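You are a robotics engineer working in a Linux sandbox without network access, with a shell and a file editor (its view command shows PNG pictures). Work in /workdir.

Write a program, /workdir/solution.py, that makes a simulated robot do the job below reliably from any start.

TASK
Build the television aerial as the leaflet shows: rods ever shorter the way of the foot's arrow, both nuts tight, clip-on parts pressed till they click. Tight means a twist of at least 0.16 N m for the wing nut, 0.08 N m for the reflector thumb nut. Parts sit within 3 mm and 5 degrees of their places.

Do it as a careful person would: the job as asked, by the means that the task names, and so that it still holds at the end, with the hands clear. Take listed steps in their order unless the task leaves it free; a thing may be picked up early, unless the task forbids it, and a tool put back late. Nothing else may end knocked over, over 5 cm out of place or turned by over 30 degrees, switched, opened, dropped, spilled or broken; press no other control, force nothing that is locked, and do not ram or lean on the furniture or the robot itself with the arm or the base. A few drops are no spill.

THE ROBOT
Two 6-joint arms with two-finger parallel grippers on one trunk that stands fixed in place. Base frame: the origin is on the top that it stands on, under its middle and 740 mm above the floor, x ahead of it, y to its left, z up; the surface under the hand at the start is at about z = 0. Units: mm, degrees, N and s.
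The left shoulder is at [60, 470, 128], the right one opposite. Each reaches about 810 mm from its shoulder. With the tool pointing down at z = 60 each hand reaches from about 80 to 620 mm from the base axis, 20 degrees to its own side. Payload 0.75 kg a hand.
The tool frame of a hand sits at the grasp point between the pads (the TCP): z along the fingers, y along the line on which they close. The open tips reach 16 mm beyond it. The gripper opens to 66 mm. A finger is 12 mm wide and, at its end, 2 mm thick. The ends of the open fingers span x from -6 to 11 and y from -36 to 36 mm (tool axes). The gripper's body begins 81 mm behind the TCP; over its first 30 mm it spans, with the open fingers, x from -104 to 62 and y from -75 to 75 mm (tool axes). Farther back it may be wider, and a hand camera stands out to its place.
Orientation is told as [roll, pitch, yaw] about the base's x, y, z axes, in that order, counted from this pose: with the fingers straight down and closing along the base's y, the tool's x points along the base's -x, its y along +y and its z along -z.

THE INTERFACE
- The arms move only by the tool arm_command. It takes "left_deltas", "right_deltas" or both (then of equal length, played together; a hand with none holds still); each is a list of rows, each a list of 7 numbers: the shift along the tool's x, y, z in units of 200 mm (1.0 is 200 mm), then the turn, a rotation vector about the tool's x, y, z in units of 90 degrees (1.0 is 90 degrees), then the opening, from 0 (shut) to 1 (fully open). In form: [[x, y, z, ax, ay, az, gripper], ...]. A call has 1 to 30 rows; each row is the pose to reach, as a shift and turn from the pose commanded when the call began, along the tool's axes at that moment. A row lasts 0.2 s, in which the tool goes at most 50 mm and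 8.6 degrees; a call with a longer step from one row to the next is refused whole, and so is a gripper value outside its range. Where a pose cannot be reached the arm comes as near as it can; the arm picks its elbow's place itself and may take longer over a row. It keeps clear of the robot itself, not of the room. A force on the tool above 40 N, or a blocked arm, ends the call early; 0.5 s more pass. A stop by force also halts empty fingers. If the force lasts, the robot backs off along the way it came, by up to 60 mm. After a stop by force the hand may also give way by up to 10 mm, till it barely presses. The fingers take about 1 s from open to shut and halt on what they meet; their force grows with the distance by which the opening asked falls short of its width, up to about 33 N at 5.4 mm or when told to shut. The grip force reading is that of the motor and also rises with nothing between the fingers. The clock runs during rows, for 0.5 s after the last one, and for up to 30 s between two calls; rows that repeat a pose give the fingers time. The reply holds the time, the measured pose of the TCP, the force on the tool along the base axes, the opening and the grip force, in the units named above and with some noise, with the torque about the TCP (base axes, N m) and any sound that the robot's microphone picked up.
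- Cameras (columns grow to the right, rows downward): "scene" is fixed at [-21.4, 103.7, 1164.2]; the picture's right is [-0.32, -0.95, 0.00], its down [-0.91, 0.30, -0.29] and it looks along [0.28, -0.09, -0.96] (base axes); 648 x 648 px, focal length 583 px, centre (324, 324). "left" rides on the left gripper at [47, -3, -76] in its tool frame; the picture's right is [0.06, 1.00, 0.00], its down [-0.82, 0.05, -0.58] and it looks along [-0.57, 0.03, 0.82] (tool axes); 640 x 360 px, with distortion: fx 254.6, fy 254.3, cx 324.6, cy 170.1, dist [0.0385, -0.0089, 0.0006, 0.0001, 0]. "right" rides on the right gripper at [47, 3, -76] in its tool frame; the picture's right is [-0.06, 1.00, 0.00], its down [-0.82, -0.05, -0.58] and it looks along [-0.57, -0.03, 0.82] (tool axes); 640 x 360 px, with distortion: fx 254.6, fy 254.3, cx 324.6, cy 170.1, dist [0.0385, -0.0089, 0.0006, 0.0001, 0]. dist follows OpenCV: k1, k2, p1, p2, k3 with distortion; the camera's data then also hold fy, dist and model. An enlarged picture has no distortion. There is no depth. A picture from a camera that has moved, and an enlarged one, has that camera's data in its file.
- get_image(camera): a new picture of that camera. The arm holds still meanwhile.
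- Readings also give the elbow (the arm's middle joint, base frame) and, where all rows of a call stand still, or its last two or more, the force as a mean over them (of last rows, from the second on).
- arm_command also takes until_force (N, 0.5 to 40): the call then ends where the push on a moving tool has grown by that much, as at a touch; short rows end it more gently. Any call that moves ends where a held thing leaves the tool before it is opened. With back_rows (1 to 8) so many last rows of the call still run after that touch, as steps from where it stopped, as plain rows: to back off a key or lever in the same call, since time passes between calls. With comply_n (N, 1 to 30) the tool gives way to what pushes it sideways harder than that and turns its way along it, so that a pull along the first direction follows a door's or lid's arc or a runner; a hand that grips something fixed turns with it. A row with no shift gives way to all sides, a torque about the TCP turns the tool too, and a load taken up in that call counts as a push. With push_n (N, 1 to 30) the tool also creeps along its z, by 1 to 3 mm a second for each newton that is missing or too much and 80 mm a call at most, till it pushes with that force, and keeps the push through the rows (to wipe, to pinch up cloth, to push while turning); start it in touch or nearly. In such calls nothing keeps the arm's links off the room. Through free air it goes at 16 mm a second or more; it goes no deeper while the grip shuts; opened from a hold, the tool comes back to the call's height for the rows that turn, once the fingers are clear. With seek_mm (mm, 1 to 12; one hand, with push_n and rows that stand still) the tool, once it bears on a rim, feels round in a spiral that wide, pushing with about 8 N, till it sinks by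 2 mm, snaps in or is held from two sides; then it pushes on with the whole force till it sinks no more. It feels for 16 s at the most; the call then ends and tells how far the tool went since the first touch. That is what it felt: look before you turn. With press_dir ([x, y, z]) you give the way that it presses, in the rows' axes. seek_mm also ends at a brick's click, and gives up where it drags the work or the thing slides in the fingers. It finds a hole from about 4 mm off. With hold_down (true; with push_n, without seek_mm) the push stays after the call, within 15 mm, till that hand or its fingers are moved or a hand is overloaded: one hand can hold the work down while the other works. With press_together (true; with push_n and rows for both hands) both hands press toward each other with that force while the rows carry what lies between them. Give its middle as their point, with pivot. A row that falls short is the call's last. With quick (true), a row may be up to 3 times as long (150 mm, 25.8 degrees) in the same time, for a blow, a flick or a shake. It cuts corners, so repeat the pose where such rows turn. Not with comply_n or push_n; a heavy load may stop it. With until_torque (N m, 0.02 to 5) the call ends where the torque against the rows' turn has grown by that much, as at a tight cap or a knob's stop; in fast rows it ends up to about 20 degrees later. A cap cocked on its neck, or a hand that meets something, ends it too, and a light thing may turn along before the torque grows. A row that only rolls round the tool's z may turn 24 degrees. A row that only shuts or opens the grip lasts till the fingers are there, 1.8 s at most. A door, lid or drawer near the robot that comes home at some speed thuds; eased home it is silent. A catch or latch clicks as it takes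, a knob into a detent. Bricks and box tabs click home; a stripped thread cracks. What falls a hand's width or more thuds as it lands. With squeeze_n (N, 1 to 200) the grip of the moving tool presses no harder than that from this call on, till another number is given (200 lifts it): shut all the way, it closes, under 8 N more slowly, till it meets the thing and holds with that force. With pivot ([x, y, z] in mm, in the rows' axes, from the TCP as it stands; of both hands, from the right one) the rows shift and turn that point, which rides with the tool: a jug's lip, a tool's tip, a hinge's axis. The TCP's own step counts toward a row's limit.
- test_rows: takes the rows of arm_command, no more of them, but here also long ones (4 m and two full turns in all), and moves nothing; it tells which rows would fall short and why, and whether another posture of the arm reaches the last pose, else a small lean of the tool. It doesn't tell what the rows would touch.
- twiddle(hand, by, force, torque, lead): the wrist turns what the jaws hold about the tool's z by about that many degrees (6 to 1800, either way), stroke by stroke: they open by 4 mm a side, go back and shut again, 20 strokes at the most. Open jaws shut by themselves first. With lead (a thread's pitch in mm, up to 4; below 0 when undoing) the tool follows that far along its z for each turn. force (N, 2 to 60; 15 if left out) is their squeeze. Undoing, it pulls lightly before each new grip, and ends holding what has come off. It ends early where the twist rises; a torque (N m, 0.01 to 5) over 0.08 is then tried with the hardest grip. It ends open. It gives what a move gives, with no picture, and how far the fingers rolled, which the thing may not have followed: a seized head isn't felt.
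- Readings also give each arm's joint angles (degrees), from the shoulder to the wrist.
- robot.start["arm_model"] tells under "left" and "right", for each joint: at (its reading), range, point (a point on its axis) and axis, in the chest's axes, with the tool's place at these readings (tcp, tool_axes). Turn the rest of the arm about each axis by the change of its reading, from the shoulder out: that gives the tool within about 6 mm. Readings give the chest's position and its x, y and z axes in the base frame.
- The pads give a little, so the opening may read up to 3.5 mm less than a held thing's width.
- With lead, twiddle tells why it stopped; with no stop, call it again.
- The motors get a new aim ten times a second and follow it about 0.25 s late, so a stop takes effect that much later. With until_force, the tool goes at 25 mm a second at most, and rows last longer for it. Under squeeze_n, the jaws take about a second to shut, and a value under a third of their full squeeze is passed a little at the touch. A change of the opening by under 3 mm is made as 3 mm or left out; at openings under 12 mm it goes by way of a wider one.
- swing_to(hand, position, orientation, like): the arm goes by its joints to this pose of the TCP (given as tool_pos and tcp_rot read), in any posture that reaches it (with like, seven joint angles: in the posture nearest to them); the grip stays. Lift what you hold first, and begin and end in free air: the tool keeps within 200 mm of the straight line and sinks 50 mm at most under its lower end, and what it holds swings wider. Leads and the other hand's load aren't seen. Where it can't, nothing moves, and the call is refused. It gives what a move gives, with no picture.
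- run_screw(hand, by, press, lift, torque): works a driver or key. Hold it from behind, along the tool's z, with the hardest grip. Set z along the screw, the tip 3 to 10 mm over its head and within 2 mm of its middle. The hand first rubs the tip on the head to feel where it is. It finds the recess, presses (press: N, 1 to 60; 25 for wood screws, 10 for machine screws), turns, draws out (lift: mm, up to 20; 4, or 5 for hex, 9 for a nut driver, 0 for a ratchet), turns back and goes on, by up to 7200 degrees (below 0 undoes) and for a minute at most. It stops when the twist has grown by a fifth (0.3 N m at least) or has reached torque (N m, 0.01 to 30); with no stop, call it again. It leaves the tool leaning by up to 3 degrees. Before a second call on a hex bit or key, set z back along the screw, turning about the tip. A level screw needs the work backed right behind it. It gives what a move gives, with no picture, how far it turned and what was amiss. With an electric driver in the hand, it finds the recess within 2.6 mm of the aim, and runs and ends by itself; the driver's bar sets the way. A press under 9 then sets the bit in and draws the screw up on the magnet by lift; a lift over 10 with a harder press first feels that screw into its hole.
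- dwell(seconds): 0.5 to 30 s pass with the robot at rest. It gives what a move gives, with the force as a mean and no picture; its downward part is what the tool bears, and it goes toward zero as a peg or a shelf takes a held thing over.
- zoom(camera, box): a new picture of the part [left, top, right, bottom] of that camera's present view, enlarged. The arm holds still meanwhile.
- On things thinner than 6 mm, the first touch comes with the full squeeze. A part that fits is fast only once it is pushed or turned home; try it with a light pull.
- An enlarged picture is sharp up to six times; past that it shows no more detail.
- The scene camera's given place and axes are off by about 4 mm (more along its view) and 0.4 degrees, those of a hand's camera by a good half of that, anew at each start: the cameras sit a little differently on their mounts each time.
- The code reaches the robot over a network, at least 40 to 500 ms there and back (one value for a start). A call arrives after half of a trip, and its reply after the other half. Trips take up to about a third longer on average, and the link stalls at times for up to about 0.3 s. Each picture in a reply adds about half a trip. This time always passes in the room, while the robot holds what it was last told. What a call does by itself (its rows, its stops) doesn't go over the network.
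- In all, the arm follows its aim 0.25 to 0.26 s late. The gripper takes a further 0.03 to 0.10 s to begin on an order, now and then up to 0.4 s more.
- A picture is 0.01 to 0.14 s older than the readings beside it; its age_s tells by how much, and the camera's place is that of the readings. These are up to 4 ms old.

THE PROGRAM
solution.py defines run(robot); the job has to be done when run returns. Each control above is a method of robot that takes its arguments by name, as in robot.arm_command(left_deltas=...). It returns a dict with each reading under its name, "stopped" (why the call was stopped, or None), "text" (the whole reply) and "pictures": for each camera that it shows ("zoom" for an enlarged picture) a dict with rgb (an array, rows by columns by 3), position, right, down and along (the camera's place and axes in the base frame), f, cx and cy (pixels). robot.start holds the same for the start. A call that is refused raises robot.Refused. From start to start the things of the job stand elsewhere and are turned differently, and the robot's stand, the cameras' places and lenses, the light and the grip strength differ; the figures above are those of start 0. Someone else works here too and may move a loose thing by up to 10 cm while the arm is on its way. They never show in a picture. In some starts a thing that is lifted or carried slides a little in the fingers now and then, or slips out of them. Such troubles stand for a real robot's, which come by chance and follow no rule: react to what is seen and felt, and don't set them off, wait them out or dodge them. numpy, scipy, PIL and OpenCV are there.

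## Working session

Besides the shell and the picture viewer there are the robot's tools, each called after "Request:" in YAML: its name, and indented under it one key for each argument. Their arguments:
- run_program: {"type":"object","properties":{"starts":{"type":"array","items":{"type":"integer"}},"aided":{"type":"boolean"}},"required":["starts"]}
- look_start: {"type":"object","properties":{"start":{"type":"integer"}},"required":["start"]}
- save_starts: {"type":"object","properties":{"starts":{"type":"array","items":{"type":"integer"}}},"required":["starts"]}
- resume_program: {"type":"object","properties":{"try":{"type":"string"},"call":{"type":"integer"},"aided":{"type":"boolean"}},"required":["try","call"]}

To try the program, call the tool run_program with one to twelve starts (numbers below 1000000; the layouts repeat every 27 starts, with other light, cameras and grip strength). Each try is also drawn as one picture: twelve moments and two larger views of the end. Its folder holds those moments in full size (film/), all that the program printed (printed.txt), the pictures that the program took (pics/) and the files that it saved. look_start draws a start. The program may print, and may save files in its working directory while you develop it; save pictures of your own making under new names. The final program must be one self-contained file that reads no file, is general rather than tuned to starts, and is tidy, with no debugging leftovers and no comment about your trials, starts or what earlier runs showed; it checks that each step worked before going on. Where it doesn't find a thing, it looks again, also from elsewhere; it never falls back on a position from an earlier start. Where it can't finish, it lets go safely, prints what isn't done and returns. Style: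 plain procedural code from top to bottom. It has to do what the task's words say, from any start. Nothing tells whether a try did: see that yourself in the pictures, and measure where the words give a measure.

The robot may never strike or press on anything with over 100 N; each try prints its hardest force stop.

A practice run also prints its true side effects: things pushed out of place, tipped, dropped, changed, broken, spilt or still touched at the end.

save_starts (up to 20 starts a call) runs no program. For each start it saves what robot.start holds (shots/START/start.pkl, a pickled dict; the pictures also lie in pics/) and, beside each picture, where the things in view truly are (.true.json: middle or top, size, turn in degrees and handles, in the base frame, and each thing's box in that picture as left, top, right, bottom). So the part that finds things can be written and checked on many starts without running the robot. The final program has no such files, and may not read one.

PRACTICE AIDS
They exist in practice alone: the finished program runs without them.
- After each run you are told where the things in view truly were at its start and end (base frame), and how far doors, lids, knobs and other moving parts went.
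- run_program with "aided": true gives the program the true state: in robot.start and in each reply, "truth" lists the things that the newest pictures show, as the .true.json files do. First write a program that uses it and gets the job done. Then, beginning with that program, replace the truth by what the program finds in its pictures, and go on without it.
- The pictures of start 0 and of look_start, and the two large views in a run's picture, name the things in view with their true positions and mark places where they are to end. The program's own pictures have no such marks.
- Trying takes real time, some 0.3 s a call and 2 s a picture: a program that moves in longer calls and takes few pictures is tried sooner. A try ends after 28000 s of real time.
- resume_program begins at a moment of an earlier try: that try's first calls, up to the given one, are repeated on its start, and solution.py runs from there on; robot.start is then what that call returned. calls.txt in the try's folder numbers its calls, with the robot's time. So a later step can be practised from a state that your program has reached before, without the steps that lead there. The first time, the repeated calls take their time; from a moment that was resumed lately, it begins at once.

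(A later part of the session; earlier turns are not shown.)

```bash
cd /workdir; cat src/00_kin.py src/10_solids.py src/20_parts.py
```

```text
import itertools
import cv2
import numpy as np
from scipy.optimize import least_squares
from scipy.spatial import cKDTree
from scipy.spatial.transform import Rotation

# ---------------------------------------------------------------- poses (4 x 4, mm)

EX, EY, EZ = np.eye(3)


def unit(v):
    v = np.asarray(v, float)
    return v / max(np.linalg.norm(v), 1e-12)


def rot(axis, degrees):
    return cv2.Rodrigues(unit(axis) * np.radians(degrees))[0]


def rotvec(R):
    return Rotation.from_matrix(R[:3, :3]).as_rotvec()


def pose(p=(0, 0, 0), R=None):
    T = np.eye(4)
    T[:3, 3] = p
    if R is not None:
        T[:3, :3] = R
    return T


def inv(T):
    return pose(-T[:3, :3].T @ T[:3, 3], T[:3, :3].T)


def apply(T, points):
    return np.asarray(points, float) @ T[:3, :3].T + T[:3, 3]


def shifted(T, v):
    return pose(v) @ T


def frame(p, y, z):
    """The pose at p with this z axis and a y axis as near to y as can be."""
    z = unit(z)
    x = unit(np.cross(y, z))
    return pose(p, np.column_stack([x, np.cross(z, x), z]))


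def gap(A, B):
    """Distance (mm) and angle (degrees) between two poses."""
    cosine = (np.trace(A[:3, :3].T @ B[:3, :3]) - 1) / 2
    return np.linalg.norm(A[:3, 3] - B[:3, 3]), np.degrees(np.arccos(np.clip(cosine, -1, 1)))


def between(A, B, t):
    turn = cv2.Rodrigues(t * rotvec(A[:3, :3].T @ B[:3, :3]))[0]
    return pose(A[:3, 3] + t * (B[:3, 3] - A[:3, 3]), A[:3, :3] @ turn)


# ---------------------------------------------------------------- arm kinematics

HANDS = ("left", "right")
OTHER = {"left": "right", "right": "left"}
SIDE = {"left": -1, "right": 1}
SHOULDER = {"left": np.array([60.0, 470.0, 127.8]), "right": np.array([60.0, -470.0, 127.8])}
UPPER_ARM, FOREARM, WRIST_TO_TCP = np.array([60.0, 0.0, 300.0]), 300.0, 199.8
JOINT_RANGE = np.array([[-120, 130], [-70, 68], [22, 165], [-110, 110], [8, 123], [-171, 171]], float)
FINGERS_DOWN = np.diag([-1.0, 1.0, -1.0])


def joint_turn(axis, degrees):
    """Turns about the y (1) or z (2) axis, for any array of angles."""
    i, j = (axis + 1) % 3, (axis + 2) % 3
    T = np.zeros(np.shape(degrees) + (4, 4))
    T[..., 3, 3] = T[..., axis, axis] = 1
    T[..., i, i] = T[..., j, j] = np.cos(np.radians(degrees))
    T[..., j, i] = np.sin(np.radians(degrees))
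    T[..., i, j] = -T[..., j, i]
    return T


def links(hand, q):
    """The frames after each of the six joints, and last the tool's (q may hold many postures)."""
    s, q = SIDE[hand], np.asarray(q, float)
    steps = ((SHOULDER[hand], 2, s), (0, 1, 1), (UPPER_ARM, 1, 1), (EZ * FOREARM, 2, s), (0, 1, 1), (0, 2, s))
    T, out = np.eye(4), []
    for joint, (offset, axis, sign) in enumerate(steps):
        T = T @ pose(offset) @ joint_turn(axis, sign * q[..., joint])
        out.append(T)
    return out + [T @ pose(EZ * WRIST_TO_TCP)]


def posture(hand, T):
    """The elbow-up joint angles that put the tool at T (one pose or many)."""
    w = T[..., :3, 3] - WRIST_TO_TCP * T[..., :3, 2] - SHOULDER[hand]
    upper, reach = np.linalg.norm(UPPER_ARM), np.linalg.norm(w, axis=-1)
    crank = np.degrees(np.arctan2(UPPER_ARM[0], UPPER_ARM[2]))
    bend = np.degrees(np.arccos(np.clip((reach ** 2 - upper ** 2 - FOREARM ** 2) / (2 * upper * FOREARM), -1, 1)))
    rise = np.degrees(np.arccos(np.clip((reach ** 2 + upper ** 2 - FOREARM ** 2) / (2 * upper * reach), -1, 1)))
    q1 = np.degrees(np.arctan2(w[..., 1], w[..., 0]))
    q2 = np.degrees(np.arctan2(np.hypot(w[..., 0], w[..., 1]), w[..., 2])) - rise - crank
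    q3 = bend + crank
    W = joint_turn(1, -q2 - q3) @ joint_turn(2, -q1) @ T
    q4 = np.degrees(np.arctan2(W[..., 1, 2], W[..., 0, 2]))
    q5 = np.degrees(np.arccos(np.clip(W[..., 2, 2], -1, 1)))
    q6 = np.degrees(np.arctan2(W[..., 2, 1], -W[..., 2, 0]))
    return np.stack([SIDE[hand] * q1, q2, q3, SIDE[hand] * q4, q5, SIDE[hand] * q6], -1)


def joint_room(q):
    """How many degrees the posture keeps from the ends of the working range."""
    return np.minimum(q - JOINT_RANGE[:, 0], JOINT_RANGE[:, 1] - q).min(-1)


def tool_pose(position, angles):
    return pose(position, Rotation.from_euler("xyz", angles, degrees=True).as_matrix() @ FINGERS_DOWN)


def tool_angles(T):
    return Rotation.from_matrix(T[:3, :3] @ FINGERS_DOWN).as_euler("xyz", degrees=True)


# ---------------------------------------------------------------- shapes: unions of convex solids

def loft(a, b, colour, smooth=False, caps=True):
    """The convex solid between two polygons with matching corners."""
    a, b = np.array(a, float), np.array(b, float)
    centre, n = np.vstack([a, b]).mean(0), len(a)
    a2, b2 = np.roll(a, -1, 0), np.roll(b, -1, 0)
    normals = np.vstack([np.cross(b2 - a, b - a2), np.cross(a, a2).sum(0), np.cross(b, b2).sum(0)])
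    on = np.vstack([(a + b + a2 + b2) / 4, a.mean(0), b.mean(0)])
    normals *= np.sign(np.sum(normals * (on - centre), 1))[:, None] / np.linalg.norm(normals, axis=1)[:, None]
    edges = [(a[i], b[i], normals[i], normals[(i - 1) % n], smooth) for i in range(n)]
    if caps:
        edges += [(a[i], a2[i], normals[i], normals[n], False) for i in range(n)]
        edges += [(b[i], b2[i], normals[i], normals[n + 1], False) for i in range(n)]
    return {"planes": np.column_stack([normals, np.sum(normals * on, 1)]), "edges": edges,
            "corners": np.vstack([a, b]), "colour": colour, "size": np.linalg.norm(np.vstack([a, b]) - centre, axis=1).max()}


def prism(outline, axis, low, high, colour):
    """An outline in the other two axes, drawn out along axis 0, 1 or 2."""
    return loft(np.insert(np.array(outline, float), axis, low, 1),
                np.insert(np.array(outline, float), axis, high, 1), colour)


def span(size):
    return (-size / 2, size / 2) if np.isscalar(size) else size


def block(x, y, z, colour):
    """A box; each extent is a centred size or a (low, high) pair."""
    (x0, x1), (y0, y1) = span(x), span(y)
    return prism([(x0, y0), (x1, y0), (x1, y1), (x0, y1)], 2, *span(z), colour)


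def circle(centre, axis, diameter, sides):
    u = unit(np.cross(axis, EY if abs(unit(axis)[1]) < 0.9 else EX))
    angles = np.arange(sides)[:, None] * 2 * np.pi / sides
    return np.array(centre) + diameter / 2 * (np.cos(angles) * u + np.sin(angles) * np.cross(unit(axis), u))


def tube(p, q, diameter, colour, end=None, sides=16, caps=True):
    axis = np.subtract(q, p)
    return loft(circle(p, axis, diameter, sides), circle(q, axis, end or diameter, sides), colour, sides > 6, caps)


def post(x, z0, z1, diameter, colour, end=None, sides=20):
    return tube((x, 0, z0), (x, 0, z1), diameter, colour, end, sides)


def mark(outline, normal):
    """A closed line drawn on a face."""
    outline, normal = np.array(outline, float), np.array(normal, float)
    return {"edges": [(p, q, normal, normal, False) for p, q in zip(outline, np.roll(outline, -1, 0))]}


def hole(x, z, diameter, facing=1):
    return mark(circle((x, 0, z), EZ, diameter, 16), EZ * facing)


def mirrored(make):
    return [piece for s in (1, -1) for piece in make(s)]


def depth_outside(shape, points):
    """For each point, about how far it lies outside each solid (below zero: inside)."""
    planes = shape["planes"]
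    return np.maximum.reduceat(points @ planes[:, :3].T - planes[:, 3], shape["first"], axis=1)


def make_shape(pieces, step=0.7):
    """Joins solids and marks and samples their edges; seams in a flush face are no edges."""
    solids = [s for s in pieces if "planes" in s]
    edges = [(*e, s.get("colour")) for s in pieces for e in s["edges"]]
    shape = {"solids": solids, "planes": np.vstack([s["planes"] for s in solids]),
             "first": np.cumsum([0] + [len(s["planes"]) for s in solids[:-1]]),
             "corners": np.vstack([s["corners"] for s in solids])}
    p, q, na, nb, smooth, colour = (np.array(column) for column in zip(*edges))
    counts = np.maximum(1, np.round(np.linalg.norm(q - p, axis=1) / step).astype(int))
    index = np.repeat(np.arange(len(edges)), counts)
    share = np.concatenate([(np.arange(n) + 0.5) / n for n in counts])
    points = p[index] + share[:, None] * (q - p)[index]

    def covered(offsets):
        chunks = np.array_split(points + offsets[index], 1 + len(points) // 2000)
        return np.concatenate([depth_outside(shape, c).min(1) < 0 for c in chunks])

    past_a, past_b = covered(0.1 * na - 0.05 * nb), covered(0.1 * nb - 0.05 * na)
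    real = np.where(covered(0.1 * (na + nb)), past_a != past_b, ~past_a & ~past_b)
    index, share, points = index[real], share[real], points[real]
    along = (q - p) / np.linalg.norm(q - p, axis=1)[:, None]
    shape.update(points=points, along=along[index], na=na[index], nb=nb[index], smooth=smooth[index],
                 colour=colour[index], edge=index, share=share, ends=(p, q))
    shape["probes"] = points[np.unique(np.round(points / 3.0), axis=0, return_index=True)[1]]
    shape["low"], shape["high"] = shape["corners"].min(0), shape["corners"].max(0)
    shape["centre"] = (shape["low"] + shape["high"]) / 2
    shape["radius"] = np.linalg.norm(shape["corners"] - shape["centre"], axis=1).max()
    return shape

# ---------------------------------------------------------------- the kit (x: the way of the arrow, z: up)

RODS = {"red": (200, -55), "orange": (188, 44), "yellow": (176, 84),
        "green": (164, 124), "blue": (152, 164), "white": (140, 202)}  # length, place on the boom
STUD_AT, DIPOLE_AT = -170, -120


def channel(x, width, leg, web, colour, gap=None):
    """An upturned U that straddles the boom; z = 0 is where it lies on the boom."""
    inner, outer = (gap or P('ch_in', 15.6)) / 2, width / 2
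    return [block(x, width, (0, web), colour)] + mirrored(lambda s: [prism(
        [(s * inner, 0), (s * outer, 0), (s * outer, -leg), (s * (inner + P('ch_cw', 1.5)), -leg),
         (s * inner, P('ch_ch', 1.5) - leg)], 0, *span(x), colour)])


def walls(x, y, wall, z, colour):
    return mirrored(lambda s: [block(sorted((s * x / 2, s * (x / 2 - wall))), y, z, colour),
                               block(x - 2 * wall, sorted((s * y / 2, s * (y / 2 - wall))), z, colour)])


def rod_pieces(colour):
    half, height = RODS[colour][0] / 2, P('rod_z', 7.5)
    return channel(14, P('rod_w', 21.6), P('rod_leg', 12.0), P('rod_top', 13.0), colour) + [
        tube((0, -half, height), (0, half, height), P('rod_d', 5.0), "metal", sides=12)]


def foot_pieces():
    top, outer, inner = P('foot_t', 10.0), P('sock_o', 30.6), P('sock_i', 22.6)
    arrow = [(P('ar0', 50.0), -4), (P('ar1', 80.0), -4), (P('ar1', 80.0), -P('ar2', 11.0)), (P('ar3', 100.0), 0),
             (P('ar1', 80.0), P('ar2', 11.0)), (P('ar1', 80.0), 4), (P('ar0', 50.0), 4)]
    across = P('sock_c', 26.6)
    return [block(240, 110, (0, top), "dark"), mark([(x, y, top) for x, y in arrow], EZ)] + mirrored(
        lambda s: [block(sorted((s * inner / 2, s * outer / 2)), across, (top, 40), "black"),
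                   block(across, sorted((s * inner / 2, s * outer / 2)), (top, 40), "black")])


def mast_pieces():
    low, seat, rim = P('mast_low', 92.0), P('mast_seat', 96.0), P('mast_rim', 102.0)
    width, inner = P('mast_w', 21.6), P('mast_in', 15.6)
    return [block(20, 20, (0, low), "metal"), block(64, width, (low, seat), "black"),
            post(0, seat, P('mast_top', 121.0), P('bolt_d', 4.6), "metal", sides=10)] + mirrored(
        lambda s: [block(64, sorted((s * inner / 2, s * width / 2)), (seat, rim), "black")])


def boom_pieces():
    pegs = [P('p0', -120.0), P('p1', -55.0), P('p2', 44.0), P('p3', 84.0), P('p4', 124.0), P('p5', 164.0), P('p6', 202.0)]
    return [block(420, 15, (-15, 0), "metal"), hole(0, 0, P('boom_hole', 6.0)), hole(0, -15, P('boom_hole', 6.0), -1),
            post(P('stud', -170.0), 0, P('stud_h', 9.5), P('stud_d', 3.6), "metal", sides=10)] + [
        post(x, 0, P('peg_h', 2.2), P('peg_d', 3.6), "metal", sides=10) for x in pegs]


def clamp_pieces():
    web = P('cl_web', 3.0)
    return channel(30, P('cl_w', 21.6), P('cl_leg', 8.0), web, "metal") + [
        hole(0, web, P('cl_hole', 6.0)), hole(0, 0, P('cl_hole', 6.0), -1)]


def wing_nut_pieces():
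    wing = [(P('w0x', 6.0), P('w0z', 2.0)), (P('w1x', 17.0), P('w1z', 9.0)), (P('w2x', 18.0), P('w2z', 17.0)),
            (P('w3x', 11.0), P('w3z', 17.0)), (P('w4x', 5.0), P('w4z', 9.0))]
    hub = P('hub_h', 9.0)
    return [post(0, 0, hub, P('hub_d', 13.6), "metal"), hole(0, hub, P('w_hole', 5.4)), hole(0, 0, P('w_hole', 5.4), -1)] + mirrored(
        lambda s: [prism([(s * x, z) for x, z in wing], 1, *span(P('wing_t', 3.0)), "metal")])


def reflector_pieces():
    back, web, width = P('rf_back', -40.0), P('rf_web', 3.0), P('rf_w', 21.6)
    bars = (P('rf_z0', 15.0), P('rf_z1', 48.0), P('rf_z2', 80.0))
    x = P('rf_x', -34.0)
    return channel((back, P('rf_front', 10.0)), width, P('rf_leg', 11.0), web, "black") + [
        block((P('rf_p0', -40.0), P('rf_p1', -28.0)), P('rf_pw', 14.0), (web, P('rf_top', 89.0)), "black"),
        hole(0, web, P('rf_hole', 4.8))] + [
        tube((x, -125, z), (x, 125, z), P('rf_d', 6.0), "metal", sides=12) for z in bars]


def thumb_nut_pieces():
    collar = P('th_c', 4.0)
    return [post(0, 0, collar, P('th_cd', 11.0), "brass"), post(0, collar, P('th_h', 14.0), P('th_d', 15.7), "brass"),
            hole(0, P('th_h', 14.0), P('th_hole', 4.4)), hole(0, 0, P('th_hole', 4.4), -1)]


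def dipole_pieces():
    floor, rim, z, x, reach = P('dp_floor', 6.0), P('dp_rim', 24.0), P('dp_z', 11.0), P('dp_x', 11.0), P('dp_r', 102.0)
    bend = [(x * np.cos(a), reach + x * np.sin(a), z) for a in np.radians([0, 45, 90, 135, 180])]
    path = [(x, 22, z)] + bend + [(-x, 22, z)]
    loop = mirrored(lambda s: [tube(np.multiply(p, (1, s, 1)), np.multiply(q, (1, s, 1)), P('dp_d', 6.0), "metal", sides=10,
                                    caps=False) for p, q in zip(path, path[1:])])
    return (channel(P('dp_l', 30.0), P('dp_w', 21.6), P('dp_leg', 12.0), P('dp_web', 3.0), "black")
            + [block(38, 44, (P('dp_web', 3.0), floor), "black")] + walls(38, 44, P('dp_wall', 3.0), (floor, rim), "black") + loop)


def balun_pieces():
    board, nut, neck = P('bl_t', 1.6), P('bl_hex', 12.0), P('bl_neck', 27.0)
    hexagon = [(P('bl_hd', 6.4) * np.cos(a), P('bl_hd', 6.4) * np.sin(a)) for a in np.radians(np.arange(6) * 60)]
    return [block(P('bl_x', 31.0), P('bl_y', 37.0), (0, board), "board"), prism(hexagon, 2, board, nut, "mixed"),
            post(0, nut, neck, P('bl_d', 9.4), "brass"), post(0, neck, P('bl_top', 31.0), P('bl_d', 9.4), "brass", end=P('bl_e', 4.0))] + mirrored(
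        lambda s: [block(P('bl_cx', 12.0), sorted((s * P('bl_c0', 9.5), s * P('bl_c1', 15.0))), (board, P('bl_cz', 5.6)), "mixed")])


def lid_pieces():
    top, skirt = P('ld_top', 3.0), P('ld_skirt', 7.0)
    x, y = P('ld_x', 43.0), P('ld_y', 49.0)
    return [block(x, y, (0, top), "grey"), hole(0, top, P('ld_hole', 10.4)), hole(0, 0, P('ld_hole', 10.4), -1)] + walls(
        x, y, 2, (-skirt, 0), "grey")


def cap_pieces():
    d, h = P('cap_d', 16.0), P('cap_h', 15.0)
    return [post(0, 0, h, d, "red"), post(0, h, P('cap_top', 17.0), d, "red", end=P('cap_e', 12.0)), hole(0, 0, P('cap_hole', 10.0), -1)]


def finger_pieces(s, sections):
    """One finger, with y = 0 at its pad, from its cross-sections (z, x from, x to, y from, y to)."""
    rings = [[(x0, s * y0, z), (x1, s * y0, z), (x1, s * y1, z), (x0, s * y1, z)] for z, x0, x1, y0, y1 in sections]
    return [loft(a, b, "black") for a, b in zip(rings, rings[1:])]


FINGER_AS_SEEN = [(16, -1.4, 8.7, -0.4, 0.2), (-30, -14.9, 18.2, 2.7, 19.7), (-50, -29, 30, 5.5, 26), (-81, -25, 25, 7, 27)]
FINGER_HULL = [(16.3, -2, 9.3, -0.2, 1.2), (-50, -29.5, 30.5, 3, 27), (-81, -27, 27, 4, 28)]


def board_pieces():
    top, w = P('rest_top', 20.0), P('rest_w', 14.0)
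    rests = [((P('rk0', 240.0), P('rk1', 445.0)), P('rky', 45.0)), ((P('dr0', -338.0), P('dr1', -302.0)), P('dry', 20.0)),
             ((P('rr0', -423.0), P('rr1', -367.0)), P('dry', 20.0))]
    x, y, a, b, c, h = P('mh_x', -255.0), P('mh_y', -112.0), P('mh_a', 11.0), P('mh_b', 17.0), P('mh_c', 9.0), P('mh_h', 18.0)
    holder = mirrored(lambda s: [block(sorted((x + s * a, x + s * b)), (y - c, y + c), (8, h), "wood"),
                                 block((x - c, x + c), sorted((y + s * a, y + s * b)), (8, h), "wood")])
    return [block(P('bd_x', 900.0), P('bd_y', 340.0), (0, 8), "mat")] + holder + [
        block(along, (at - w / 2, at + w / 2), (8, top), "wood") for along, at in rests]


def leaflet_pieces():
    """The card on its stand; it faces -y."""
    return [prism([(0, 6), (153, 260), (153, 0), (0, 0)], 0, -210, 210, "white")]


def tray_pieces():
    return [block(P('tr_x', 170.0), P('tr_y', 340.0), (0, 8), "mat")]


PIECES = {"board": board_pieces, "tray": tray_pieces, "leaflet": leaflet_pieces, "foot": foot_pieces, "mast": mast_pieces,
          "boom": boom_pieces, "clamp": clamp_pieces,
          "wing nut": wing_nut_pieces, "reflector": reflector_pieces, "thumb nut": thumb_nut_pieces,
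          "dipole": dipole_pieces, "balun": balun_pieces, "lid": lid_pieces, "cap": cap_pieces}
SHAPES = {name: make_shape(pieces(), 2.0 if name in ("board", "tray", "leaflet") else 0.7) for name, pieces in PIECES.items()}
SHAPES.update({colour: make_shape(rod_pieces(colour)) for colour in RODS})

# The leaflet's steps in order. For each part: what it goes on, its place there, the turn after which it fits again,
# and how far over its place it first meets what it goes on.
STEPS = {"mast": ("foot", (0, 0, 15.1), 180, 25), "boom": ("mast", (0, 0, 111), 360, 25),
         "clamp": ("boom", (0, 0, 0), 180, 10), "wing nut": ("boom", (0, 0, 3), 30, 7),
         "reflector": ("boom", (STUD_AT, 0, 0), 360, 12), "thumb nut": ("boom", (STUD_AT, 0, 3.7), 30, 5.6),
         "dipole": ("boom", (DIPOLE_AT, 0, 0), 180, 12), "balun": ("dipole", (0, 0, 7), 180, 17),
         "lid": ("dipole", (0, 0, 24), 180, 14), "cap": ("dipole", (0, 0, 26.4), 30, 11.6),
         **{colour: ("boom", (x, 0, 0), 180, 12) for colour, (_, x) in RODS.items()}}
ROUND = ("thumb nut", "cap")
```

```bash
cd /workdir; cat src/30_vision.py src/40_space.py
```

```text
# ---------------------------------------------------------------- seeing: fit the edges of known shapes to pictures
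# A body is a dict with a pose "T" and a "shape"; a camera is a dict with a pose "T".

def camera_pose(picture):
    axes = np.column_stack([picture["right"], picture["down"], picture["along"]])
    return pose(picture["position"], Rotation.from_matrix(axes).as_matrix())


def make_view(picture, camera):
    image = cv2.GaussianBlur(np.asarray(picture["rgb"], np.float32), (0, 0), 0.8)
    slope = np.linalg.norm(image[::3, 2::3][:, :-1] - image[::3, :-2:3][:, :-1], axis=2) / 2
    grain = np.median(slope / (image[::3, 2::3][:, :-1].mean(2) + 30))
    return {"camera": camera, "f": picture["f"], "centre": np.array([picture["cx"], picture["cy"]]) - 0.5,
            "image": image, "size": np.array(image.shape[1::-1]), "faint": max(0.008, 2.0 * grain)}


def project(view, points):
    """Pixels of points that are given in the camera's frame."""
    return view["centre"] + view["f"] * points[..., :2] / np.maximum(points[..., 2:], 1e-3)


def hidden(points, eye, body, grow):
    """Which of the points (room frame) the body hides from the eye."""
    back = inv(body["T"])
    points, eye, shape = apply(back, points), apply(back, eye), body["shape"]
    rays = points - eye
    share = np.clip((shape["centre"] - eye) @ rays.T / np.sum(rays * rays, 1), 0, 1)
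    near = np.linalg.norm(eye + share[:, None] * rays - shape["centre"], axis=1) < shape["radius"] + grow + 1
    out = np.zeros(len(points), bool)
    if near.any():
        normals, offsets = shape["planes"][:, :3].astype(np.float32), (shape["planes"][:, 3] + grow).astype(np.float32)
        start = points[near].astype(np.float32) @ normals.T - offsets
        fall = start - (normals @ eye.astype(np.float32) - offsets)
        cross = start / np.where(np.abs(fall) < 1e-6, np.float32(1e-6), fall)
        enter = np.maximum.reduceat(np.where(fall >= 0, cross, np.float32(0)), shape["first"], axis=1)
        leave = np.minimum.reduceat(np.where(fall < 0, cross, np.float32(1)), shape["first"], axis=1)
        out[near] = np.any(np.minimum(leave, 1) > np.maximum(enter, 0), axis=1)
    return out


def blind(view):
    """The parts of the robot that hide things in the view; some of them ride with the camera."""
    return [dict(body, T=view["camera"]["T"] @ body["T"]) if "rides" in body else body for body in view.get("blind", ())]


def outline(view, body, others=(), most=300, border=4):
    """The body's visible edge samples: their indices, pixels, normals in the picture and depths."""
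    shape = body["shape"]
    M = inv(view["camera"]["T"]) @ body["T"]
    eye = inv(M)[:3, 3]
    rays = eye - shape["points"]
    fa, fb = np.einsum("ij,ij->i", rays, shape["na"]) > 0, np.einsum("ij,ij->i", rays, shape["nb"]) > 0
    index = np.flatnonzero(np.where(shape["smooth"], fa != fb, fa | fb))
    local = apply(M, shape["points"][index])
    pixels = project(view, local)
    tangents = project(view, local + 0.1 * shape["along"][index] @ M[:3, :3].T) - pixels
    length = np.linalg.norm(tangents, axis=1)
    keep = (local[:, 2] > 20) & np.all((pixels > border) & (pixels < view["size"] - 1 - border), 1)
    keep = np.flatnonzero(keep & (length * local[:, 2] > 0.025 * view["f"]))
    keep = keep[::1 + len(keep) // (2 * most)]
    points, eye = apply(body["T"], shape["points"][index[keep]]), view["camera"]["T"][:3, 3]
    free = ~hidden(points, eye, body, -0.06)
    for other in [*others, *blind(view)]:
        if other is not body and free.any():
            free[free] = ~hidden(points[free], eye, other, other.get("halo", -0.3))
    keep = keep[free]
    keep = keep[np.unique(np.linspace(0, len(keep) - 1, min(most, len(keep))).astype(int))]
    normals = tangents[keep, ::-1] * [1, -1] / length[keep, None]
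    return index[keep], pixels[keep], normals, local[keep, 2]


def edges_across(view, pixels, normals, reach):
    """The four strongest edges along each normal: their offsets and strengths (0 to 1)."""
    steps = np.arange(-reach - 2, reach + 3, dtype=np.float32)
    aside = np.array([-2.5, 0, 2.5])[None, :, None, None] * (normals[:, ::-1] * [1, -1])[:, None, None, :]
    grid = pixels[:, None, None, :] + aside + steps[None, None, :, None] * normals[:, None, None, :]
    profile = cv2.remap(view["image"], grid.reshape(-1, len(steps), 2).astype(np.float32), None, cv2.INTER_LINEAR,
                        borderMode=cv2.BORDER_REPLICATE).reshape(len(pixels), 3, len(steps), 3).mean(1)
    slope = np.linalg.norm(profile[:, 2:] - profile[:, :-2], axis=2) / 2
    before, here, after = slope[:, :-2], slope[:, 1:-1], slope[:, 2:]
    contrast = np.where((here >= before) & (here > after), here / (profile[:, 2:-2].mean(2) + 30), 0)
    offsets = steps[2:-2] + (after - before) / np.maximum(2 * (2 * here - before - after), 1e-6)
    best = np.argsort(-contrast, axis=1)[:, :4]
    contrast = np.take_along_axis(contrast, best, 1)
    strength = contrast ** 2 / (contrast ** 2 + (2 * view["faint"]) ** 2)
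    return np.take_along_axis(offsets, best, 1), strength * (0.5 + 0.5 * contrast / (contrast[:, :1] + 1e-6))


def edge_maps(view, shrink):
    """For eight directions, how near each pixel of the shrunk picture is to an edge with that normal."""
    if ("edges", shrink) not in view:
        image = cv2.resize(view["image"], None, fx=1 / shrink, fy=1 / shrink, interpolation=cv2.INTER_AREA)
        level = 8 * (cv2.blur(image, (3, 3)).mean(2) + 30)
        gx, gy = cv2.Sobel(image, cv2.CV_32F, 1, 0), cv2.Sobel(image, cv2.CV_32F, 0, 1)
        c, s = (gx * gx - gy * gy).sum(2) / level ** 2, 2 * (gx * gy).sum(2) / level ** 2
        power = np.hypot(c, s) + 1e-9
        strength = power / (power + (2.5 * view["faint"] * shrink ** 0.5) ** 2)
        strength *= power / cv2.dilate(power, np.ones((3, 3)))
        maps = []
        for angle in np.arange(8) * np.pi / 4:
            response = strength * np.maximum((c * float(np.cos(angle)) + s * float(np.sin(angle))) / power, 0) ** 2
            near = np.maximum(response, 0.8 * cv2.dilate(response, np.ones((3, 3))))
            maps.append(np.maximum(near, 0.45 * cv2.dilate(response, np.ones((5, 5)))))
        view["edges", shrink] = np.array(maps, np.float32)
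    return view["edges", shrink]


def slide_scores(maps, layers, pixels, reach, size):
    """The mean of the maps under the pixels, for every shift of up to reach pixels."""
    total = np.zeros((2 * reach + 1, 2 * reach + 1), np.float32)
    width, height = map(int, size)
    for layer, (u, v) in zip(layers.tolist(), np.round(pixels).astype(int).tolist()):
        u0, v0, u1, v1 = max(u - reach, 0), max(v - reach, 0), min(u + reach + 1, width), min(v + reach + 1, height)
        if u1 > u0 and v1 > v0:
            total[v0 - v + reach:v1 - v + reach, u0 - u + reach:u1 - u + reach] += maps[layer][v0:v1, u0:u1]
    return total / max(len(pixels), 1)


def directions(normals):
    return np.round(np.arctan2(normals[:, 1], normals[:, 0]) * 8 / np.pi).astype(int) % 8


def best_shift(view, pixels, normals, reach):
    """The shift of up to reach pixels that lays the samples on edges best."""
    shrink = 2 if reach < 40 else 3 if reach < 90 else 4
    small = int(reach / shrink) + 1
    maps = edge_maps(view, shrink)
    scores = slide_scores(maps, directions(normals), (pixels + 0.5) / shrink - 0.5, small, maps.shape[:0:-1])
    steps = np.arange(-small, small + 1)
    scores -= 0.06 * np.hypot(*np.meshgrid(steps, steps)) / small
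    v, u = np.unravel_index(np.argmax(scores), scores.shape)
    return np.array([steps[u], steps[v]]) * shrink


def cross_matrix(v):
    return np.array([[0, -v[2], v[1]], [v[2], 0, -v[0]], [-v[1], v[0], 0]])


def tie(a, b, mm, degrees, relative=None):
    """What is known beforehand: b stays at its pose relative to a (or to the room) within so much."""
    if relative is None:
        relative = b["T"].copy() if a is None else inv(a["T"]) @ b["T"]
    return a, b, relative, 1 / np.concatenate([np.broadcast_to(mm, 3), np.radians(np.broadcast_to(degrees, 3))])


def solve_poses(matches, ties, free, blur):
    """One Gauss-Newton step on the free poses; edges count by how near they are, on the scale blur."""
    slot = {id(node): slice(6 * i, 6 * i + 6) for i, node in enumerate(free)}
    H, g = 1e-9 * np.eye(6 * len(free)), np.zeros(6 * len(free))

    def add(terms, residual, weight):
        terms = [(slot[id(node)], J) for node, J in terms if id(node) in slot]
        for rows, J in terms:
            g[rows] += J.T @ (weight * residual)
            for columns, K in terms:
                H[rows, columns] += J.T @ (weight[:, None] * K)

    for m in matches:
        view, body, normals = m["view"], m["body"], m["normals"]
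        M = inv(view["camera"]["T"]) @ body["T"]
        local = apply(M, m["points"])
        scale = view["f"] / local[:, 2]
        miss = np.sum(project(view, local) * normals, 1)[:, None] - m["at"]
        sigma = np.hypot(0.6, 0.08 * scale)
        off = miss if m["guide"] is None else m["guide"][:, None] - m["at"]
        odds = m["strength"] * np.exp(-0.5 * (off / np.maximum(sigma, blur * m["reach"])[:, None]) ** 2)
        residual = np.sum(odds * miss, 1) / (odds.sum(1) + 1e-9)
        m.update(guide=None, weight=odds.sum(1) / (odds.sum(1) + 0.15), residual=residual, sigma=sigma)
        G = scale[:, None] * np.column_stack([normals, -np.sum(normals * local[:, :2], 1) / local[:, 2]])
        B = G @ M[:3, :3]
        weight = m["weight"] / (9 * np.maximum(sigma, 0.5 * blur * m["reach"]) ** 2)
        add([(body, np.hstack([B, np.cross(m["points"], B)])), (view["camera"], np.hstack([-G, np.cross(G, local)]))],
            residual, weight)
        m["terms"] = (B, G, local, weight)
    for a, b, relative, stiffness in ties:
        error = inv(relative if a is None else a["T"] @ relative) @ b["T"]
        back = inv(relative)
        R = back[:3, :3]
        lever = np.block([[R, cross_matrix(back[:3, 3]) @ R], [np.zeros((3, 3)), R]])
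        add([(b, np.eye(6)), (a, -lever)], np.concatenate([error[:3, 3], rotvec(error)]), stiffness ** 2)
    step = -np.linalg.solve(H, g)
    for node in free:
        d = step[slot[id(node)]]
        node["T"] = node["T"] @ pose(d[:3], cv2.Rodrigues(d[3:])[0])
    return H


def fit(views, bodies, free, ties, others=(), search=0.0, rounds=(10, 5, 3), most=300):
    """Moves the free bodies and cameras till the bodies' edges lie on the pictures' edges.

    With search (mm), each body is first slid over each picture by up to that much.
    Notes in each body which share of its edges was "matched", out of how many "seen"."""
    others = list(others) + [b for b in bodies if not any(b is o for o in others)]
    for turn, reach in enumerate(rounds):
        matches = []
        for view, body in itertools.product(views, bodies):
            index, pixels, normals, depths = outline(view, body, others, most)
            if len(index) < 8:
                continue
            if search and turn == 0:
                pixels = pixels + best_shift(view, pixels, normals, search * view["f"] / np.median(depths))
            offsets, strength = edges_across(view, pixels, normals, reach)
            guide = np.sum(pixels * normals, 1)
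            matches.append({"view": view, "body": body, "points": body["shape"]["points"][index], "index": index,
                            "normals": normals, "at": guide[:, None] + offsets, "strength": strength,
                            "guide": guide, "reach": reach})
        for blur in (0.5, 0.4, 0.3, 0.2):
            information = solve_poses(matches, ties, free, blur)
    for body in bodies:
        weights = np.concatenate([m["weight"] for m in matches if m["body"] is body] + [[]])
        body["seen"], body["matched"] = len(weights), np.mean(weights > 0.5) if len(weights) else 0.0
    return information, matches



# ---------------------------------------------------------------- the room, and what would touch what

WORLD = {}                             # name -> body, for all that stands on the bench
ARM = {hand: {} for hand in HANDS}     # what is known of each arm
FINGERS = {s: make_shape(finger_pieces(s, FINGER_HULL)) for s in (1, -1)}
FINGERS_SEEN = {s: make_shape(finger_pieces(s, FINGER_AS_SEEN)) for s in (1, -1)}
FINGERTIPS = {s: make_shape(finger_pieces(s, FINGER_AS_SEEN[:2])) for s in (1, -1)}
PALM = make_shape([block(46, 152, (-108, -70), "black"), block((20, 57), 26, (-88, -66), "black"),
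                   block((-105, -20), 54, (-132, -90), "black"), post(0, -235, -105, 76, "black", sides=8)], 5.0)
UPPER_LINK = make_shape([tube((0, 0, 60), (0, 0, 300), 84, "black", sides=8),
                         tube((-20, 0, 300), (100, 0, 300), 100, "black", sides=8)], 15.0)
LOWER_LINK = make_shape([tube((0, 0, 0), (0, 0, 215), 70, "black", sides=8)], 10.0)
ARM_BASE = make_shape([post(0, 0, 14, 220, "black", sides=8), post(0, 14, 80, 144, "black", sides=8),
                       post(0, 80, 165, 130, "black", sides=8), block((-195, -60), 105, (0, 78), "black")], 5.0)
TRUNK = make_shape([post(0, 0, 55, 115, "black", sides=8), tube((0, 0, 30), (-150, 0, 760), 70, "black", sides=8)], 10.0)
WALLS = make_shape([block((-900, -835), (-700, 500), (0, 900), "white"), block(1800, (440, 500), (0, 900), "white")], 100.0)


def body_at(T, shape, **more):
    return {"T": T, "shape": shape, **more}


def robot_stands():
    stands = {hand: small_pose(ARM[hand]["model"][9:15]) for hand in HANDS}
    return [body_at(stands["left"], TRUNK)] + [body_at(T @ pose(SHOULDER[hand] * [1, 1, 0]), ARM_BASE) for hand, T in stands.items()]


def fixtures():
    """What stands in the way besides the things on the bench."""
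    return robot_stands() + ([body_at(WORLD["board"]["T"], WALLS)] if "board" in WORLD else [])


def finger_bodies(T, width, shapes=FINGERS):
    return [body_at(T @ pose(EY * s * width / 2), shape) for s, shape in shapes.items()]


def link_bodies(hand, q):
    model = ARM[hand]["model"]
    stand, frames = small_pose(model[9:15]), links(hand, q + joint_errors(model, q))
    return [body_at(stand @ frames[1], UPPER_LINK), body_at(stand @ frames[2], LOWER_LINK)]


def arm_bodies(hand):
    """The arm as it stands now, without what it holds."""
    arm = ARM[hand]
    return finger_bodies(arm["T"], arm["width"]) + [body_at(arm["T"], PALM)] + link_bodies(hand, arm["q"])


def standing(*but):
    """The things on the bench that no hand holds, but for the named ones."""
    held = [arm["held"] for arm in ARM.values()]
    return [body for name, body in WORLD.items() if name not in but and name not in held]


def middle(body):
    return apply(body["T"], body["shape"]["centre"])


def lowest(body):
    return (body["shape"]["corners"] @ body["T"][2, :3]).min() + body["T"][2, 3]


def clearance(movers, obstacles, enough):
    """The least gap between the two lists of bodies (below zero: overlap), told up to enough."""
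    least = enough
    if not obstacles:
        return least
    centres = np.array([middle(b) for b in obstacles])
    radii = np.array([b["shape"]["radius"] for b in obstacles])
    for mover in movers:
        apart = np.linalg.norm(centres - middle(mover), axis=1) - radii - mover["shape"]["radius"]
        for i in np.flatnonzero(apart < enough):
            for a, b in ((mover, obstacles[i]), (obstacles[i], mover)):
                shape, reach = b["shape"], max(least, 0)
                points = apply(inv(b["T"]) @ a["T"], a["shape"]["probes"])
                points = points[np.all((points > shape["low"] - reach) & (points < shape["high"] + reach), 1)]
                if len(points):
                    least = min(least, depth_outside(shape, points).min())
    return least


def hand_fits(hand, T, width, obstacles, margin, bulk=None):
    """Whether the fingers at T keep the margin, and the rest of the arm a wider one."""
    bulk = margin + 6 if bulk is None else bulk
    q = joints_for(hand, T)
    fingers, palm, (upper, lower) = finger_bodies(T, width), body_at(T, PALM), link_bodies(hand, q)
    return (joint_room(q) > 0 and min(map(lowest, fingers)) > min(margin, 0.8) and lowest(palm) > bulk
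            and clearance(fingers, obstacles, margin) >= margin and clearance([palm], obstacles, bulk) >= bulk
            and clearance([upper, lower], [b for b in obstacles if b["shape"] is not ARM_BASE], bulk) >= bulk
            and (q[4] < 60 or clearance([palm], [lower], 5) >= 5) and (q[2] < 130 or clearance([palm], [upper], 5) >= 5))
```

```bash
cd /workdir; cat src/50_arm.py src/60_look.py
```

```text
# ---------------------------------------------------------------- moving the arms
# Poses are true ones in the room; joint angles are as the motors read them.

RIG = {}
FULL_WIDTH = 66.0
PAD = np.array([3.0, 0.0, 16.0])   # the middle of the fingers' ends, in the tool's frame
STIFFNESS = np.array([43.0, 265.0, 227.0, 10.0, 37.0, 10.4])  # N m per radian
MODEL_SPREAD = np.array([3.0] * 6 + [0.5] * 3 + [12, 12, 2, 0.2, 0.2, 0.4] + [2, 2, 2, 0.3, 0.3, 0.3])


class Trouble(Exception):
    """A step has not worked."""


def small_pose(six):
    return pose(six[:3], cv2.Rodrigues(np.radians(six[3:]))[0])


def joint_errors(model, q):
    """What the joints truly stand at beyond their readings: a fixed part, and a droop under the arm's weight."""
    upper, fore = np.sin(np.radians(q[..., 1] + 11)), np.sin(np.radians(q[..., 1] + q[..., 2]))
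    tool, none = np.sin(np.radians(q[..., 1] + q[..., 2] + q[..., 4])), np.zeros_like(upper)
    droop = [none, model[6] * (0.6 * upper + 0.4 * fore), model[7] * fore, none, model[8] * tool, none]
    return model[:6] + np.stack(droop, -1)


def modelled_pose(hand, q, model):
    return small_pose(model[9:15]) @ links(hand, q + joint_errors(model, q))[-1] @ small_pose(model[15:])


def pose_for(hand, q):
    return ARM[hand]["trim"] @ modelled_pose(hand, q, ARM[hand]["model"])


def joints_for(hand, T):
    model = ARM[hand]["model"]
    q = posture(hand, inv(ARM[hand]["trim"] @ small_pose(model[9:15])) @ T @ inv(small_pose(model[15:])))
    return q - joint_errors(model, q - joint_errors(model, q))


def update_pose(hand):
    arm = ARM[hand]
    arm["T"] = pose_for(hand, arm["q"])
    if arm["held"]:
        WORLD[arm["held"]]["T"] = arm["T"] @ arm["grip"]


def take_readings(reply):
    RIG["reply"] = reply
    for hand, arm in ARM.items():
        arm["q"] = posture(hand, tool_pose(reply[hand + "_tool_pos"], reply[hand + "_tcp_rot"]))
        arm["width"] = reply[hand + "_grip_width"]
        arm["force"] = np.array(reply.get(hand + "_mean force", reply[hand + "_wrist_force"]))
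        arm["torque"] = np.array(reply[hand + "_ft_torque"])
        update_pose(hand)
    return reply


def connect(robot):
    RIG["robot"] = robot
    for hand, arm in ARM.items():
        arm.update(model=np.zeros(len(MODEL_SPREAD)), trim=np.eye(4), held=None, opening=FULL_WIDTH, known=False,
                   bias=np.zeros(6), samples=[])
    take_readings(robot.start)
    for hand, arm in ARM.items():
        lose_command(hand)
        arm["mount"] = inv(arm["T"]) @ camera_pose(robot.start["pictures"][hand])
    RIG["arms at start"] = arm_bodies("left") + arm_bodies("right") + fixtures()


def command_for(hand, q, way=0):
    """The command at which the joints come to rest at q, after turning this way (-1, 0 or 1 each) against friction."""
    reach = np.sin(np.radians(q[1] + 11))
    sag, sticking = np.array([0, 0.58 + 0.9 * reach, 0.45, 0, 0, 0]), np.array([0.17, 0.46 + 0.58 * reach, 0.37, 0.16, 0.16, 0.17])
    return q - sag - ARM[hand]["bias"] + sticking * way


def lose_command(hand):
    """After a stop or a feeling move, the arm's command is only known to be near where the arm stands."""
    arm = ARM[hand]
    arm.update(goal=arm["q"], sent=command_for(hand, arm["q"]), known=False)


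def row_for(start, T, opening):
    step = inv(start) @ T
    return [*(step[:3, 3] / 200), *(rotvec(step) / (np.pi / 2)), opening / FULL_WIDTH]


def play(hand, commands, **options):
    """Sends joint commands as rows of tool poses, with rows in between where a step is too long."""
    arm = ARM[hand]
    while len(commands):
        start, rows = links(hand, arm["sent"])[-1], []
        q, T = arm["sent"], start
        while len(commands) and len(rows) < 30 and gap(start, T)[1] < 150:
            mm, degrees = gap(T, links(hand, commands[0])[-1])
            only_roll = np.allclose(q[:5], commands[0][:5])
            parts = int(max(mm / 40, degrees / (22 if only_roll else 7.5))) + 1
            q = q + (commands[0] - q) / parts
            commands = commands[1:] if parts == 1 else commands
            T = links(hand, q)[-1]
            rows.append(row_for(start, T, arm["opening"]))
        reply = take_readings(RIG["robot"].arm_command(**{hand + "_deltas": rows}, **options))
        arm["sent"] = q
        if reply["stopped"]:
            lose_command(hand)
            raise Trouble(f"the {hand} arm was stopped: {reply['stopped']}")


def leading(hand, postures):
    """Commands that take the joints through the postures, each a little ahead by what friction holds back."""
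    turned, way, commands = ARM[hand]["q"], np.zeros(6), []
    for q in postures:
        moved = np.abs(q - turned) > (0.06, 0.15, 0.15, 0.1, 0.12, 0.1)
        way, turned = np.where(moved, np.sign(q - turned), way), np.where(moved, q, turned)
        commands.append(command_for(hand, q, way))
    return commands


def follow(hand, postures, free=True):
    """Goes through the postures and eases off at the end, so that the joints do not creep on."""
    arm, commands = ARM[hand], leading(hand, postures)
    arm["goal"] = postures[-1]
    play(hand, commands + commands[-1:] * 2 + [command_for(hand, postures[-1])])
    miss = arm["q"] - postures[-1]
    if free and np.abs(miss).max() < 2.5:
        arm["bias"] = arm["bias"] + (0.3 if arm["known"] else 0.5) * miss


def line_postures(hand, start, end, pace):
    mm, degrees = gap(start, end)
    count = int(max(mm, 4 * degrees) / pace) + 1
    return list(joints_for(hand, np.array([between(start, end, (i + 1) / count) for i in range(count)])))


def move(hand, T, pace=8.0, free=True):
    """Goes to T in a straight line, at pace mm a row; free tells that nothing is touched there."""
    postures = line_postures(hand, pose_for(hand, ARM[hand]["goal"]), T, pace)
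    if joint_room(np.array(postures)).min() < -4:
        raise Trouble(f"the {hand} arm does not reach that far")
    follow(hand, postures, free)


def settle(hand, T, within, free=True):
    """Goes to T, and again while the fingertips miss it by more than so many mm along the tool's axes."""
    for _ in range(5):
        move(hand, T, 3.0, free)
        miss = apply(inv(T) @ ARM[hand]["T"], PAD) - PAD
        if np.all(np.abs(miss) < within):
            break
    return miss


def set_fingers(hand, width, **options):
    arm = ARM[hand]
    arm["opening"] = float(np.clip(width, 0, FULL_WIDTH))
    play(hand, [arm["sent"]] * 2, **options)


def regain_command(hand):
    """Tells the arm anew which pose to hold, in free air."""
    arm = ARM[hand]
    q = command_for(hand, arm["q"])
    T = links(hand, q)[-1]
    try:
        reply = take_readings(RIG["robot"].swing_to(hand=hand, position=T[:3, 3].tolist(), like=np.insert(q, 2, 0).tolist(),
                                                    orientation=tool_angles(T).tolist()))
    except RIG["robot"].Refused:
        return
    arm.update(goal=arm["q"], sent=q, known=not reply["stopped"])


def guard_allows(hand, T, back):
    """Near the robot's own body, asks whether the arm would go to T, coming along its fingers from so far back."""
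    if clearance(finger_bodies(T, 30) + [body_at(T, PALM)], robot_stands(), 60) >= 60:
        return True
    ends = [command_for(hand, joints_for(hand, T @ pose(-mm * EZ))) for mm in (back, 0)]
    postures = np.vstack([np.linspace(ARM[hand]["sent"], raised(hand, ends[0], 110, -50), 11), ends])
    poses = links(hand, postures)[-1]
    rows = np.array([row_for(poses[0], T, 30) for T in poses[1:]])
    for before, row in zip(rows, rows[1:]):
        row[3:6] = min(row[3:6], row[3:6] - 4 * unit(row[3:6]), key=lambda turn: np.linalg.norm(turn - before[3:6]))
    try:
        short = RIG["robot"].test_rows(**{hand + "_deltas": rows.tolist()}).get(hand + " hand would fall short", "")
    except RIG["robot"].Refused:
        return False
    return not any(row in short.split("(")[0] for row in ("11", "12"))


def joint_line(hand, a, b, spacing):
    """Postures from a to b, so close that no part of the hand or its load goes further than spacing."""
    arm = ARM[hand]
    lever = max(110, WORLD[arm["held"]]["shape"]["radius"]) if arm["held"] else 110
    poses = links(hand, np.linspace(a, b, 5))[-1]
    length = sum(mm + lever * np.radians(degrees) for mm, degrees in map(gap, poses, poses[1:]))
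    return np.linspace(a, b, int(length / spacing) + 2)[1:]


def others_arm(hand):
    other = ARM[OTHER[hand]]
    return arm_bodies(OTHER[hand]) + ([WORLD[other["held"]]] if other["held"] else [])


def route_is_free(hand, route, margin):
    """Whether the arm and its load keep the margin all the way; near both ends less will do."""
    arm = ARM[hand]
    obstacles, other = standing() + fixtures(), others_arm(hand)
    qs = np.vstack([joint_line(hand, a, b, 14) for a, b in zip(route, route[1:])])
    poses = pose_for(hand, qs)
    for i in np.argsort(np.arange(len(qs)) * 0.618 % 1):
        T, from_end = poses[i], 14 * min(i + 1, len(qs) - 1 - i)
        room = min(margin, 1 + 0.25 * from_end)
        load = [body_at(T @ arm["grip"], WORLD[arm["held"]]["shape"])] if arm["held"] else []
        mine = finger_bodies(T, arm["width"]) + [body_at(T, PALM)] + link_bodies(hand, qs[i]) + load
        if (not hand_fits(hand, T, arm["width"], obstacles, room, room) or clearance(mine, other, 2 * room) < 2 * room
                or load and (lowest(load[0]) < room or clearance(load, obstacles + mine[3:5], room) < room)):
            return False
    return True


def raised(hand, q, rise, inward):
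    """The posture with the wrist higher and nearer to the shoulder, and the tool as level as it was."""
    T = links(hand, q)[-1]
    toward = unit((SHOULDER[hand] - T[:3, 3]) * [1, 1, 0])
    return np.clip(posture(hand, shifted(T, rise * EZ + inward * toward)), JOINT_RANGE[:, 0] + 1, JOINT_RANGE[:, 1] - 1)


def find_route(hand, start, end):
    detours = [(0, 0), (50, 0), (100, 30), (160, 70), (60, 100), (220, 140), (140, 200), (120, -70)]
    ends = [[[raised(hand, q, *detour)] if any(detour) else [] for detour in detours] for q in (start, end)]
    routes = [[start] + a + b + [end] for a, b in itertools.product(*ends)]
    routes += [[start] + a + [np.r_[a[0][:5], end[5]]] + b + [end] for a, b in zip(ends[0][1:], ends[1][1:])]
    routes += [[start] + a + [np.r_[b[0][:5], start[5]]] + b + [end] for a, b in zip(ends[0][1:], ends[1][1:])]
    routes.sort(key=lambda route: np.abs(np.diff(route, axis=0))[:, :3].sum())
    for margin in (22, 10):
        for route in routes:
            if route_is_free(hand, route, margin):
                return route
    return None


def travel(hand, T):
    """Takes the hand through free air to T; the other arm makes way if it has to."""
    arm = ARM[hand]
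    if not arm["known"]:
        regain_command(hand)
    arm["trim"] = np.eye(4)
    update_pose(hand)
    end = joints_for(hand, T)
    if np.abs(end - arm["goal"]).max() < 0.5:
        return
    route = find_route(hand, arm["goal"], end)
    if route is None and not resting(OTHER[hand]) and not ARM[OTHER[hand]]["held"] and not RIG.get("making way"):
        RIG["making way"] = True
        try:
            rest(OTHER[hand])
        finally:
            RIG["making way"] = False
        route = find_route(hand, arm["goal"], end)
    if route is None:
        raise Trouble(f"the {hand} arm has no free way")
    postures = []
    for a, b in zip(route, route[1:]):
        shares = np.linspace(0, 1, len(joint_line(hand, a, b, 24 if arm["held"] else 32)) + 3)[1:]
        postures += [a + (b - a) * (0.5 - 0.5 * np.cos(np.pi * t)) for t in shares]
    follow(hand, postures)
    if np.abs(arm["q"] - end).max() > 4:
        lose_command(hand)
        raise Trouble(f"the {hand} arm has not arrived")


def rest_posture(hand):
    return np.array([-8.0, -42.0, 122.0, 0.0, 95.0, 0.0])


def resting(hand):
    return np.abs(ARM[hand]["goal"] - rest_posture(hand)).max() < 3


def rest(hand):
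    if not resting(hand):
        travel(hand, modelled_pose(hand, rest_posture(hand), ARM[hand]["model"]))


# ---------------------------------------------------------------- taking pictures

SCENE = {}   # the fixed camera
BENCH = np.array([(x, y, z) for x in (10, 620) for y in (-700, 600) for z in (0, 60)], float)


def zoom(camera, box):
    return RIG["robot"].zoom(camera=camera, box=[round(float(edge), 1) for edge in box])["pictures"]["zoom"]


def scene_view(points=BENCH, scale=3):
    """The fixed camera's view of all the points, pieced together from enlarged pictures."""
    whole, side = SCENE["picture"], 648 // scale
    centre = np.array([whole["cx"], whole["cy"]])
    pixels = project({"f": whole["f"], "centre": centre}, apply(inv(SCENE["T"]), points))
    low, high = np.clip(pixels.min(0), 0, 640).astype(int), np.clip(pixels.max(0) + 1, 8, 648).astype(int)
    hull, size = cv2.convexHull(pixels.astype(np.float32)), np.maximum(high - low, 8) * scale
    image = np.zeros((size[1], size[0], 3), np.uint8)
    for corner in itertools.product(*(np.minimum(range(a, max(b, a + 1), side), 648 - side) for a, b in zip(low, high))):
        square = np.float32(corner + side * np.array([(0, 0), (1, 0), (1, 1), (0, 1)]))
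        if cv2.intersectConvexConvex(hull, square)[0] > 0:
            tile = zoom("scene", [*corner, *square[2]])
            gain = whole["f"] * scale / tile["f"]
            shift = (centre - low) * scale - 0.5 - gain * (np.array([tile["cx"], tile["cy"]]) - 0.5)
            cv2.warpAffine(tile["rgb"], np.c_[gain * np.eye(2), np.round(shift, 2)], tuple(size.tolist()), image,
                           cv2.INTER_NEAREST, cv2.BORDER_TRANSPARENT)
    cx, cy = (centre - low) * scale
    view = make_view({"rgb": image, "f": whole["f"] * scale, "cx": cx, "cy": cy}, SCENE)
    view["blind"] = arm_bodies("left") + arm_bodies("right") + robot_stands()
    return view


def hand_camera(hand):
    arm = ARM[hand]
    return {"T": arm["T"] @ arm["mount"], "hand": hand, "q": arm["q"]}


def hand_view(camera, aim=None, size=None):
    """A hand camera's view of so many mm round the aim, or all that it sees."""
    box = [0, 0, 640, 360]
    if aim is not None:
        local = apply(inv(camera["T"]), aim)
        flat = local[:2] / max(local[2], 1)
        pixel = np.array([324.6, 170.1]) + 254.5 * flat * (1 + 0.035 * min(flat @ flat, 2))
        half = np.clip(0.5 * size * 254.5 / max(local[2], 1), 30, 180) * np.array([16 / 9, 1])
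        pixel = np.clip(pixel, half, np.array([640, 360]) - half)
        box = [*(pixel - half), *(pixel + half)]
    return dict(make_view(zoom(camera["hand"], box), camera), blind=blind_spots(camera))


def blind_spots(camera):
    """What of the robot may hide things from a hand's camera; its own fingers go with the camera."""
    arm = ARM[camera["hand"]]
    fingers = finger_bodies(inv(arm["mount"]), arm["width"], FINGERS_SEEN)
    other = arm_bodies(OTHER[camera["hand"]])
    return ([dict(body, rides=True, halo=1.0) for body in fingers]
            + [dict(body, halo=2.0) for body in other] + robot_stands())


def viewpoints(hand, aim, distances, elevations):
    """The reachable tool poses from which the hand's camera has the aim between the open fingers."""
    arm, poses = ARM[hand], []
    ray = inv(arm["mount"] @ pose(R=rot(EX, 8)))
    for distance, elevation, azimuth in itertools.product(distances, elevations, range(0, 360, 20)):
        back = rot(EZ, azimuth) @ rot(EY, -elevation) @ EX
        T = frame(aim + distance * back, rot(EZ, azimuth) @ EY, -back)
        poses.append(T @ joint_turn(2, np.arange(0, 360, 30)) @ ray)
    poses = np.concatenate(poses)
    qs = joints_for(hand, poses)
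    cost = np.abs(qs - arm["q"]) @ [1, 1, 1, 0.5, 0.5, 0.2] + 8 * np.maximum(15 - joint_room(qs), 0) + 1.5 * np.abs(qs[:, 3])
    return [poses[i] for i in np.argsort(cost) if joint_room(qs[i]) > 3]


def in_sight(eye, points, bodies):
    free = np.ones(len(points), bool)
    for body in bodies:
        free &= ~hidden(points, eye, body, -0.3)
    return free


def go_and_look(hand, aim, distances=(270,), elevations=(70, 55)):
    """Takes the hand to where its camera sees the aim from above. Tells whether there is such a place."""
    if ARM[hand]["opening"] < FULL_WIDTH and not ARM[hand]["held"]:
        set_fingers(hand, FULL_WIDTH)
    obstacles = standing() + fixtures()
    for T in viewpoints(hand, aim, distances, elevations)[:60]:
        if (T[2, 3] > 135 and hand_fits(hand, T, FULL_WIDTH, obstacles, 30) and guard_allows(hand, T, 0)
                and in_sight((T @ ARM[hand]["mount"])[:3, 3], np.array([aim + 30 * EZ]), fixtures()).all()):
            travel(hand, T)
            return True
    return False
```

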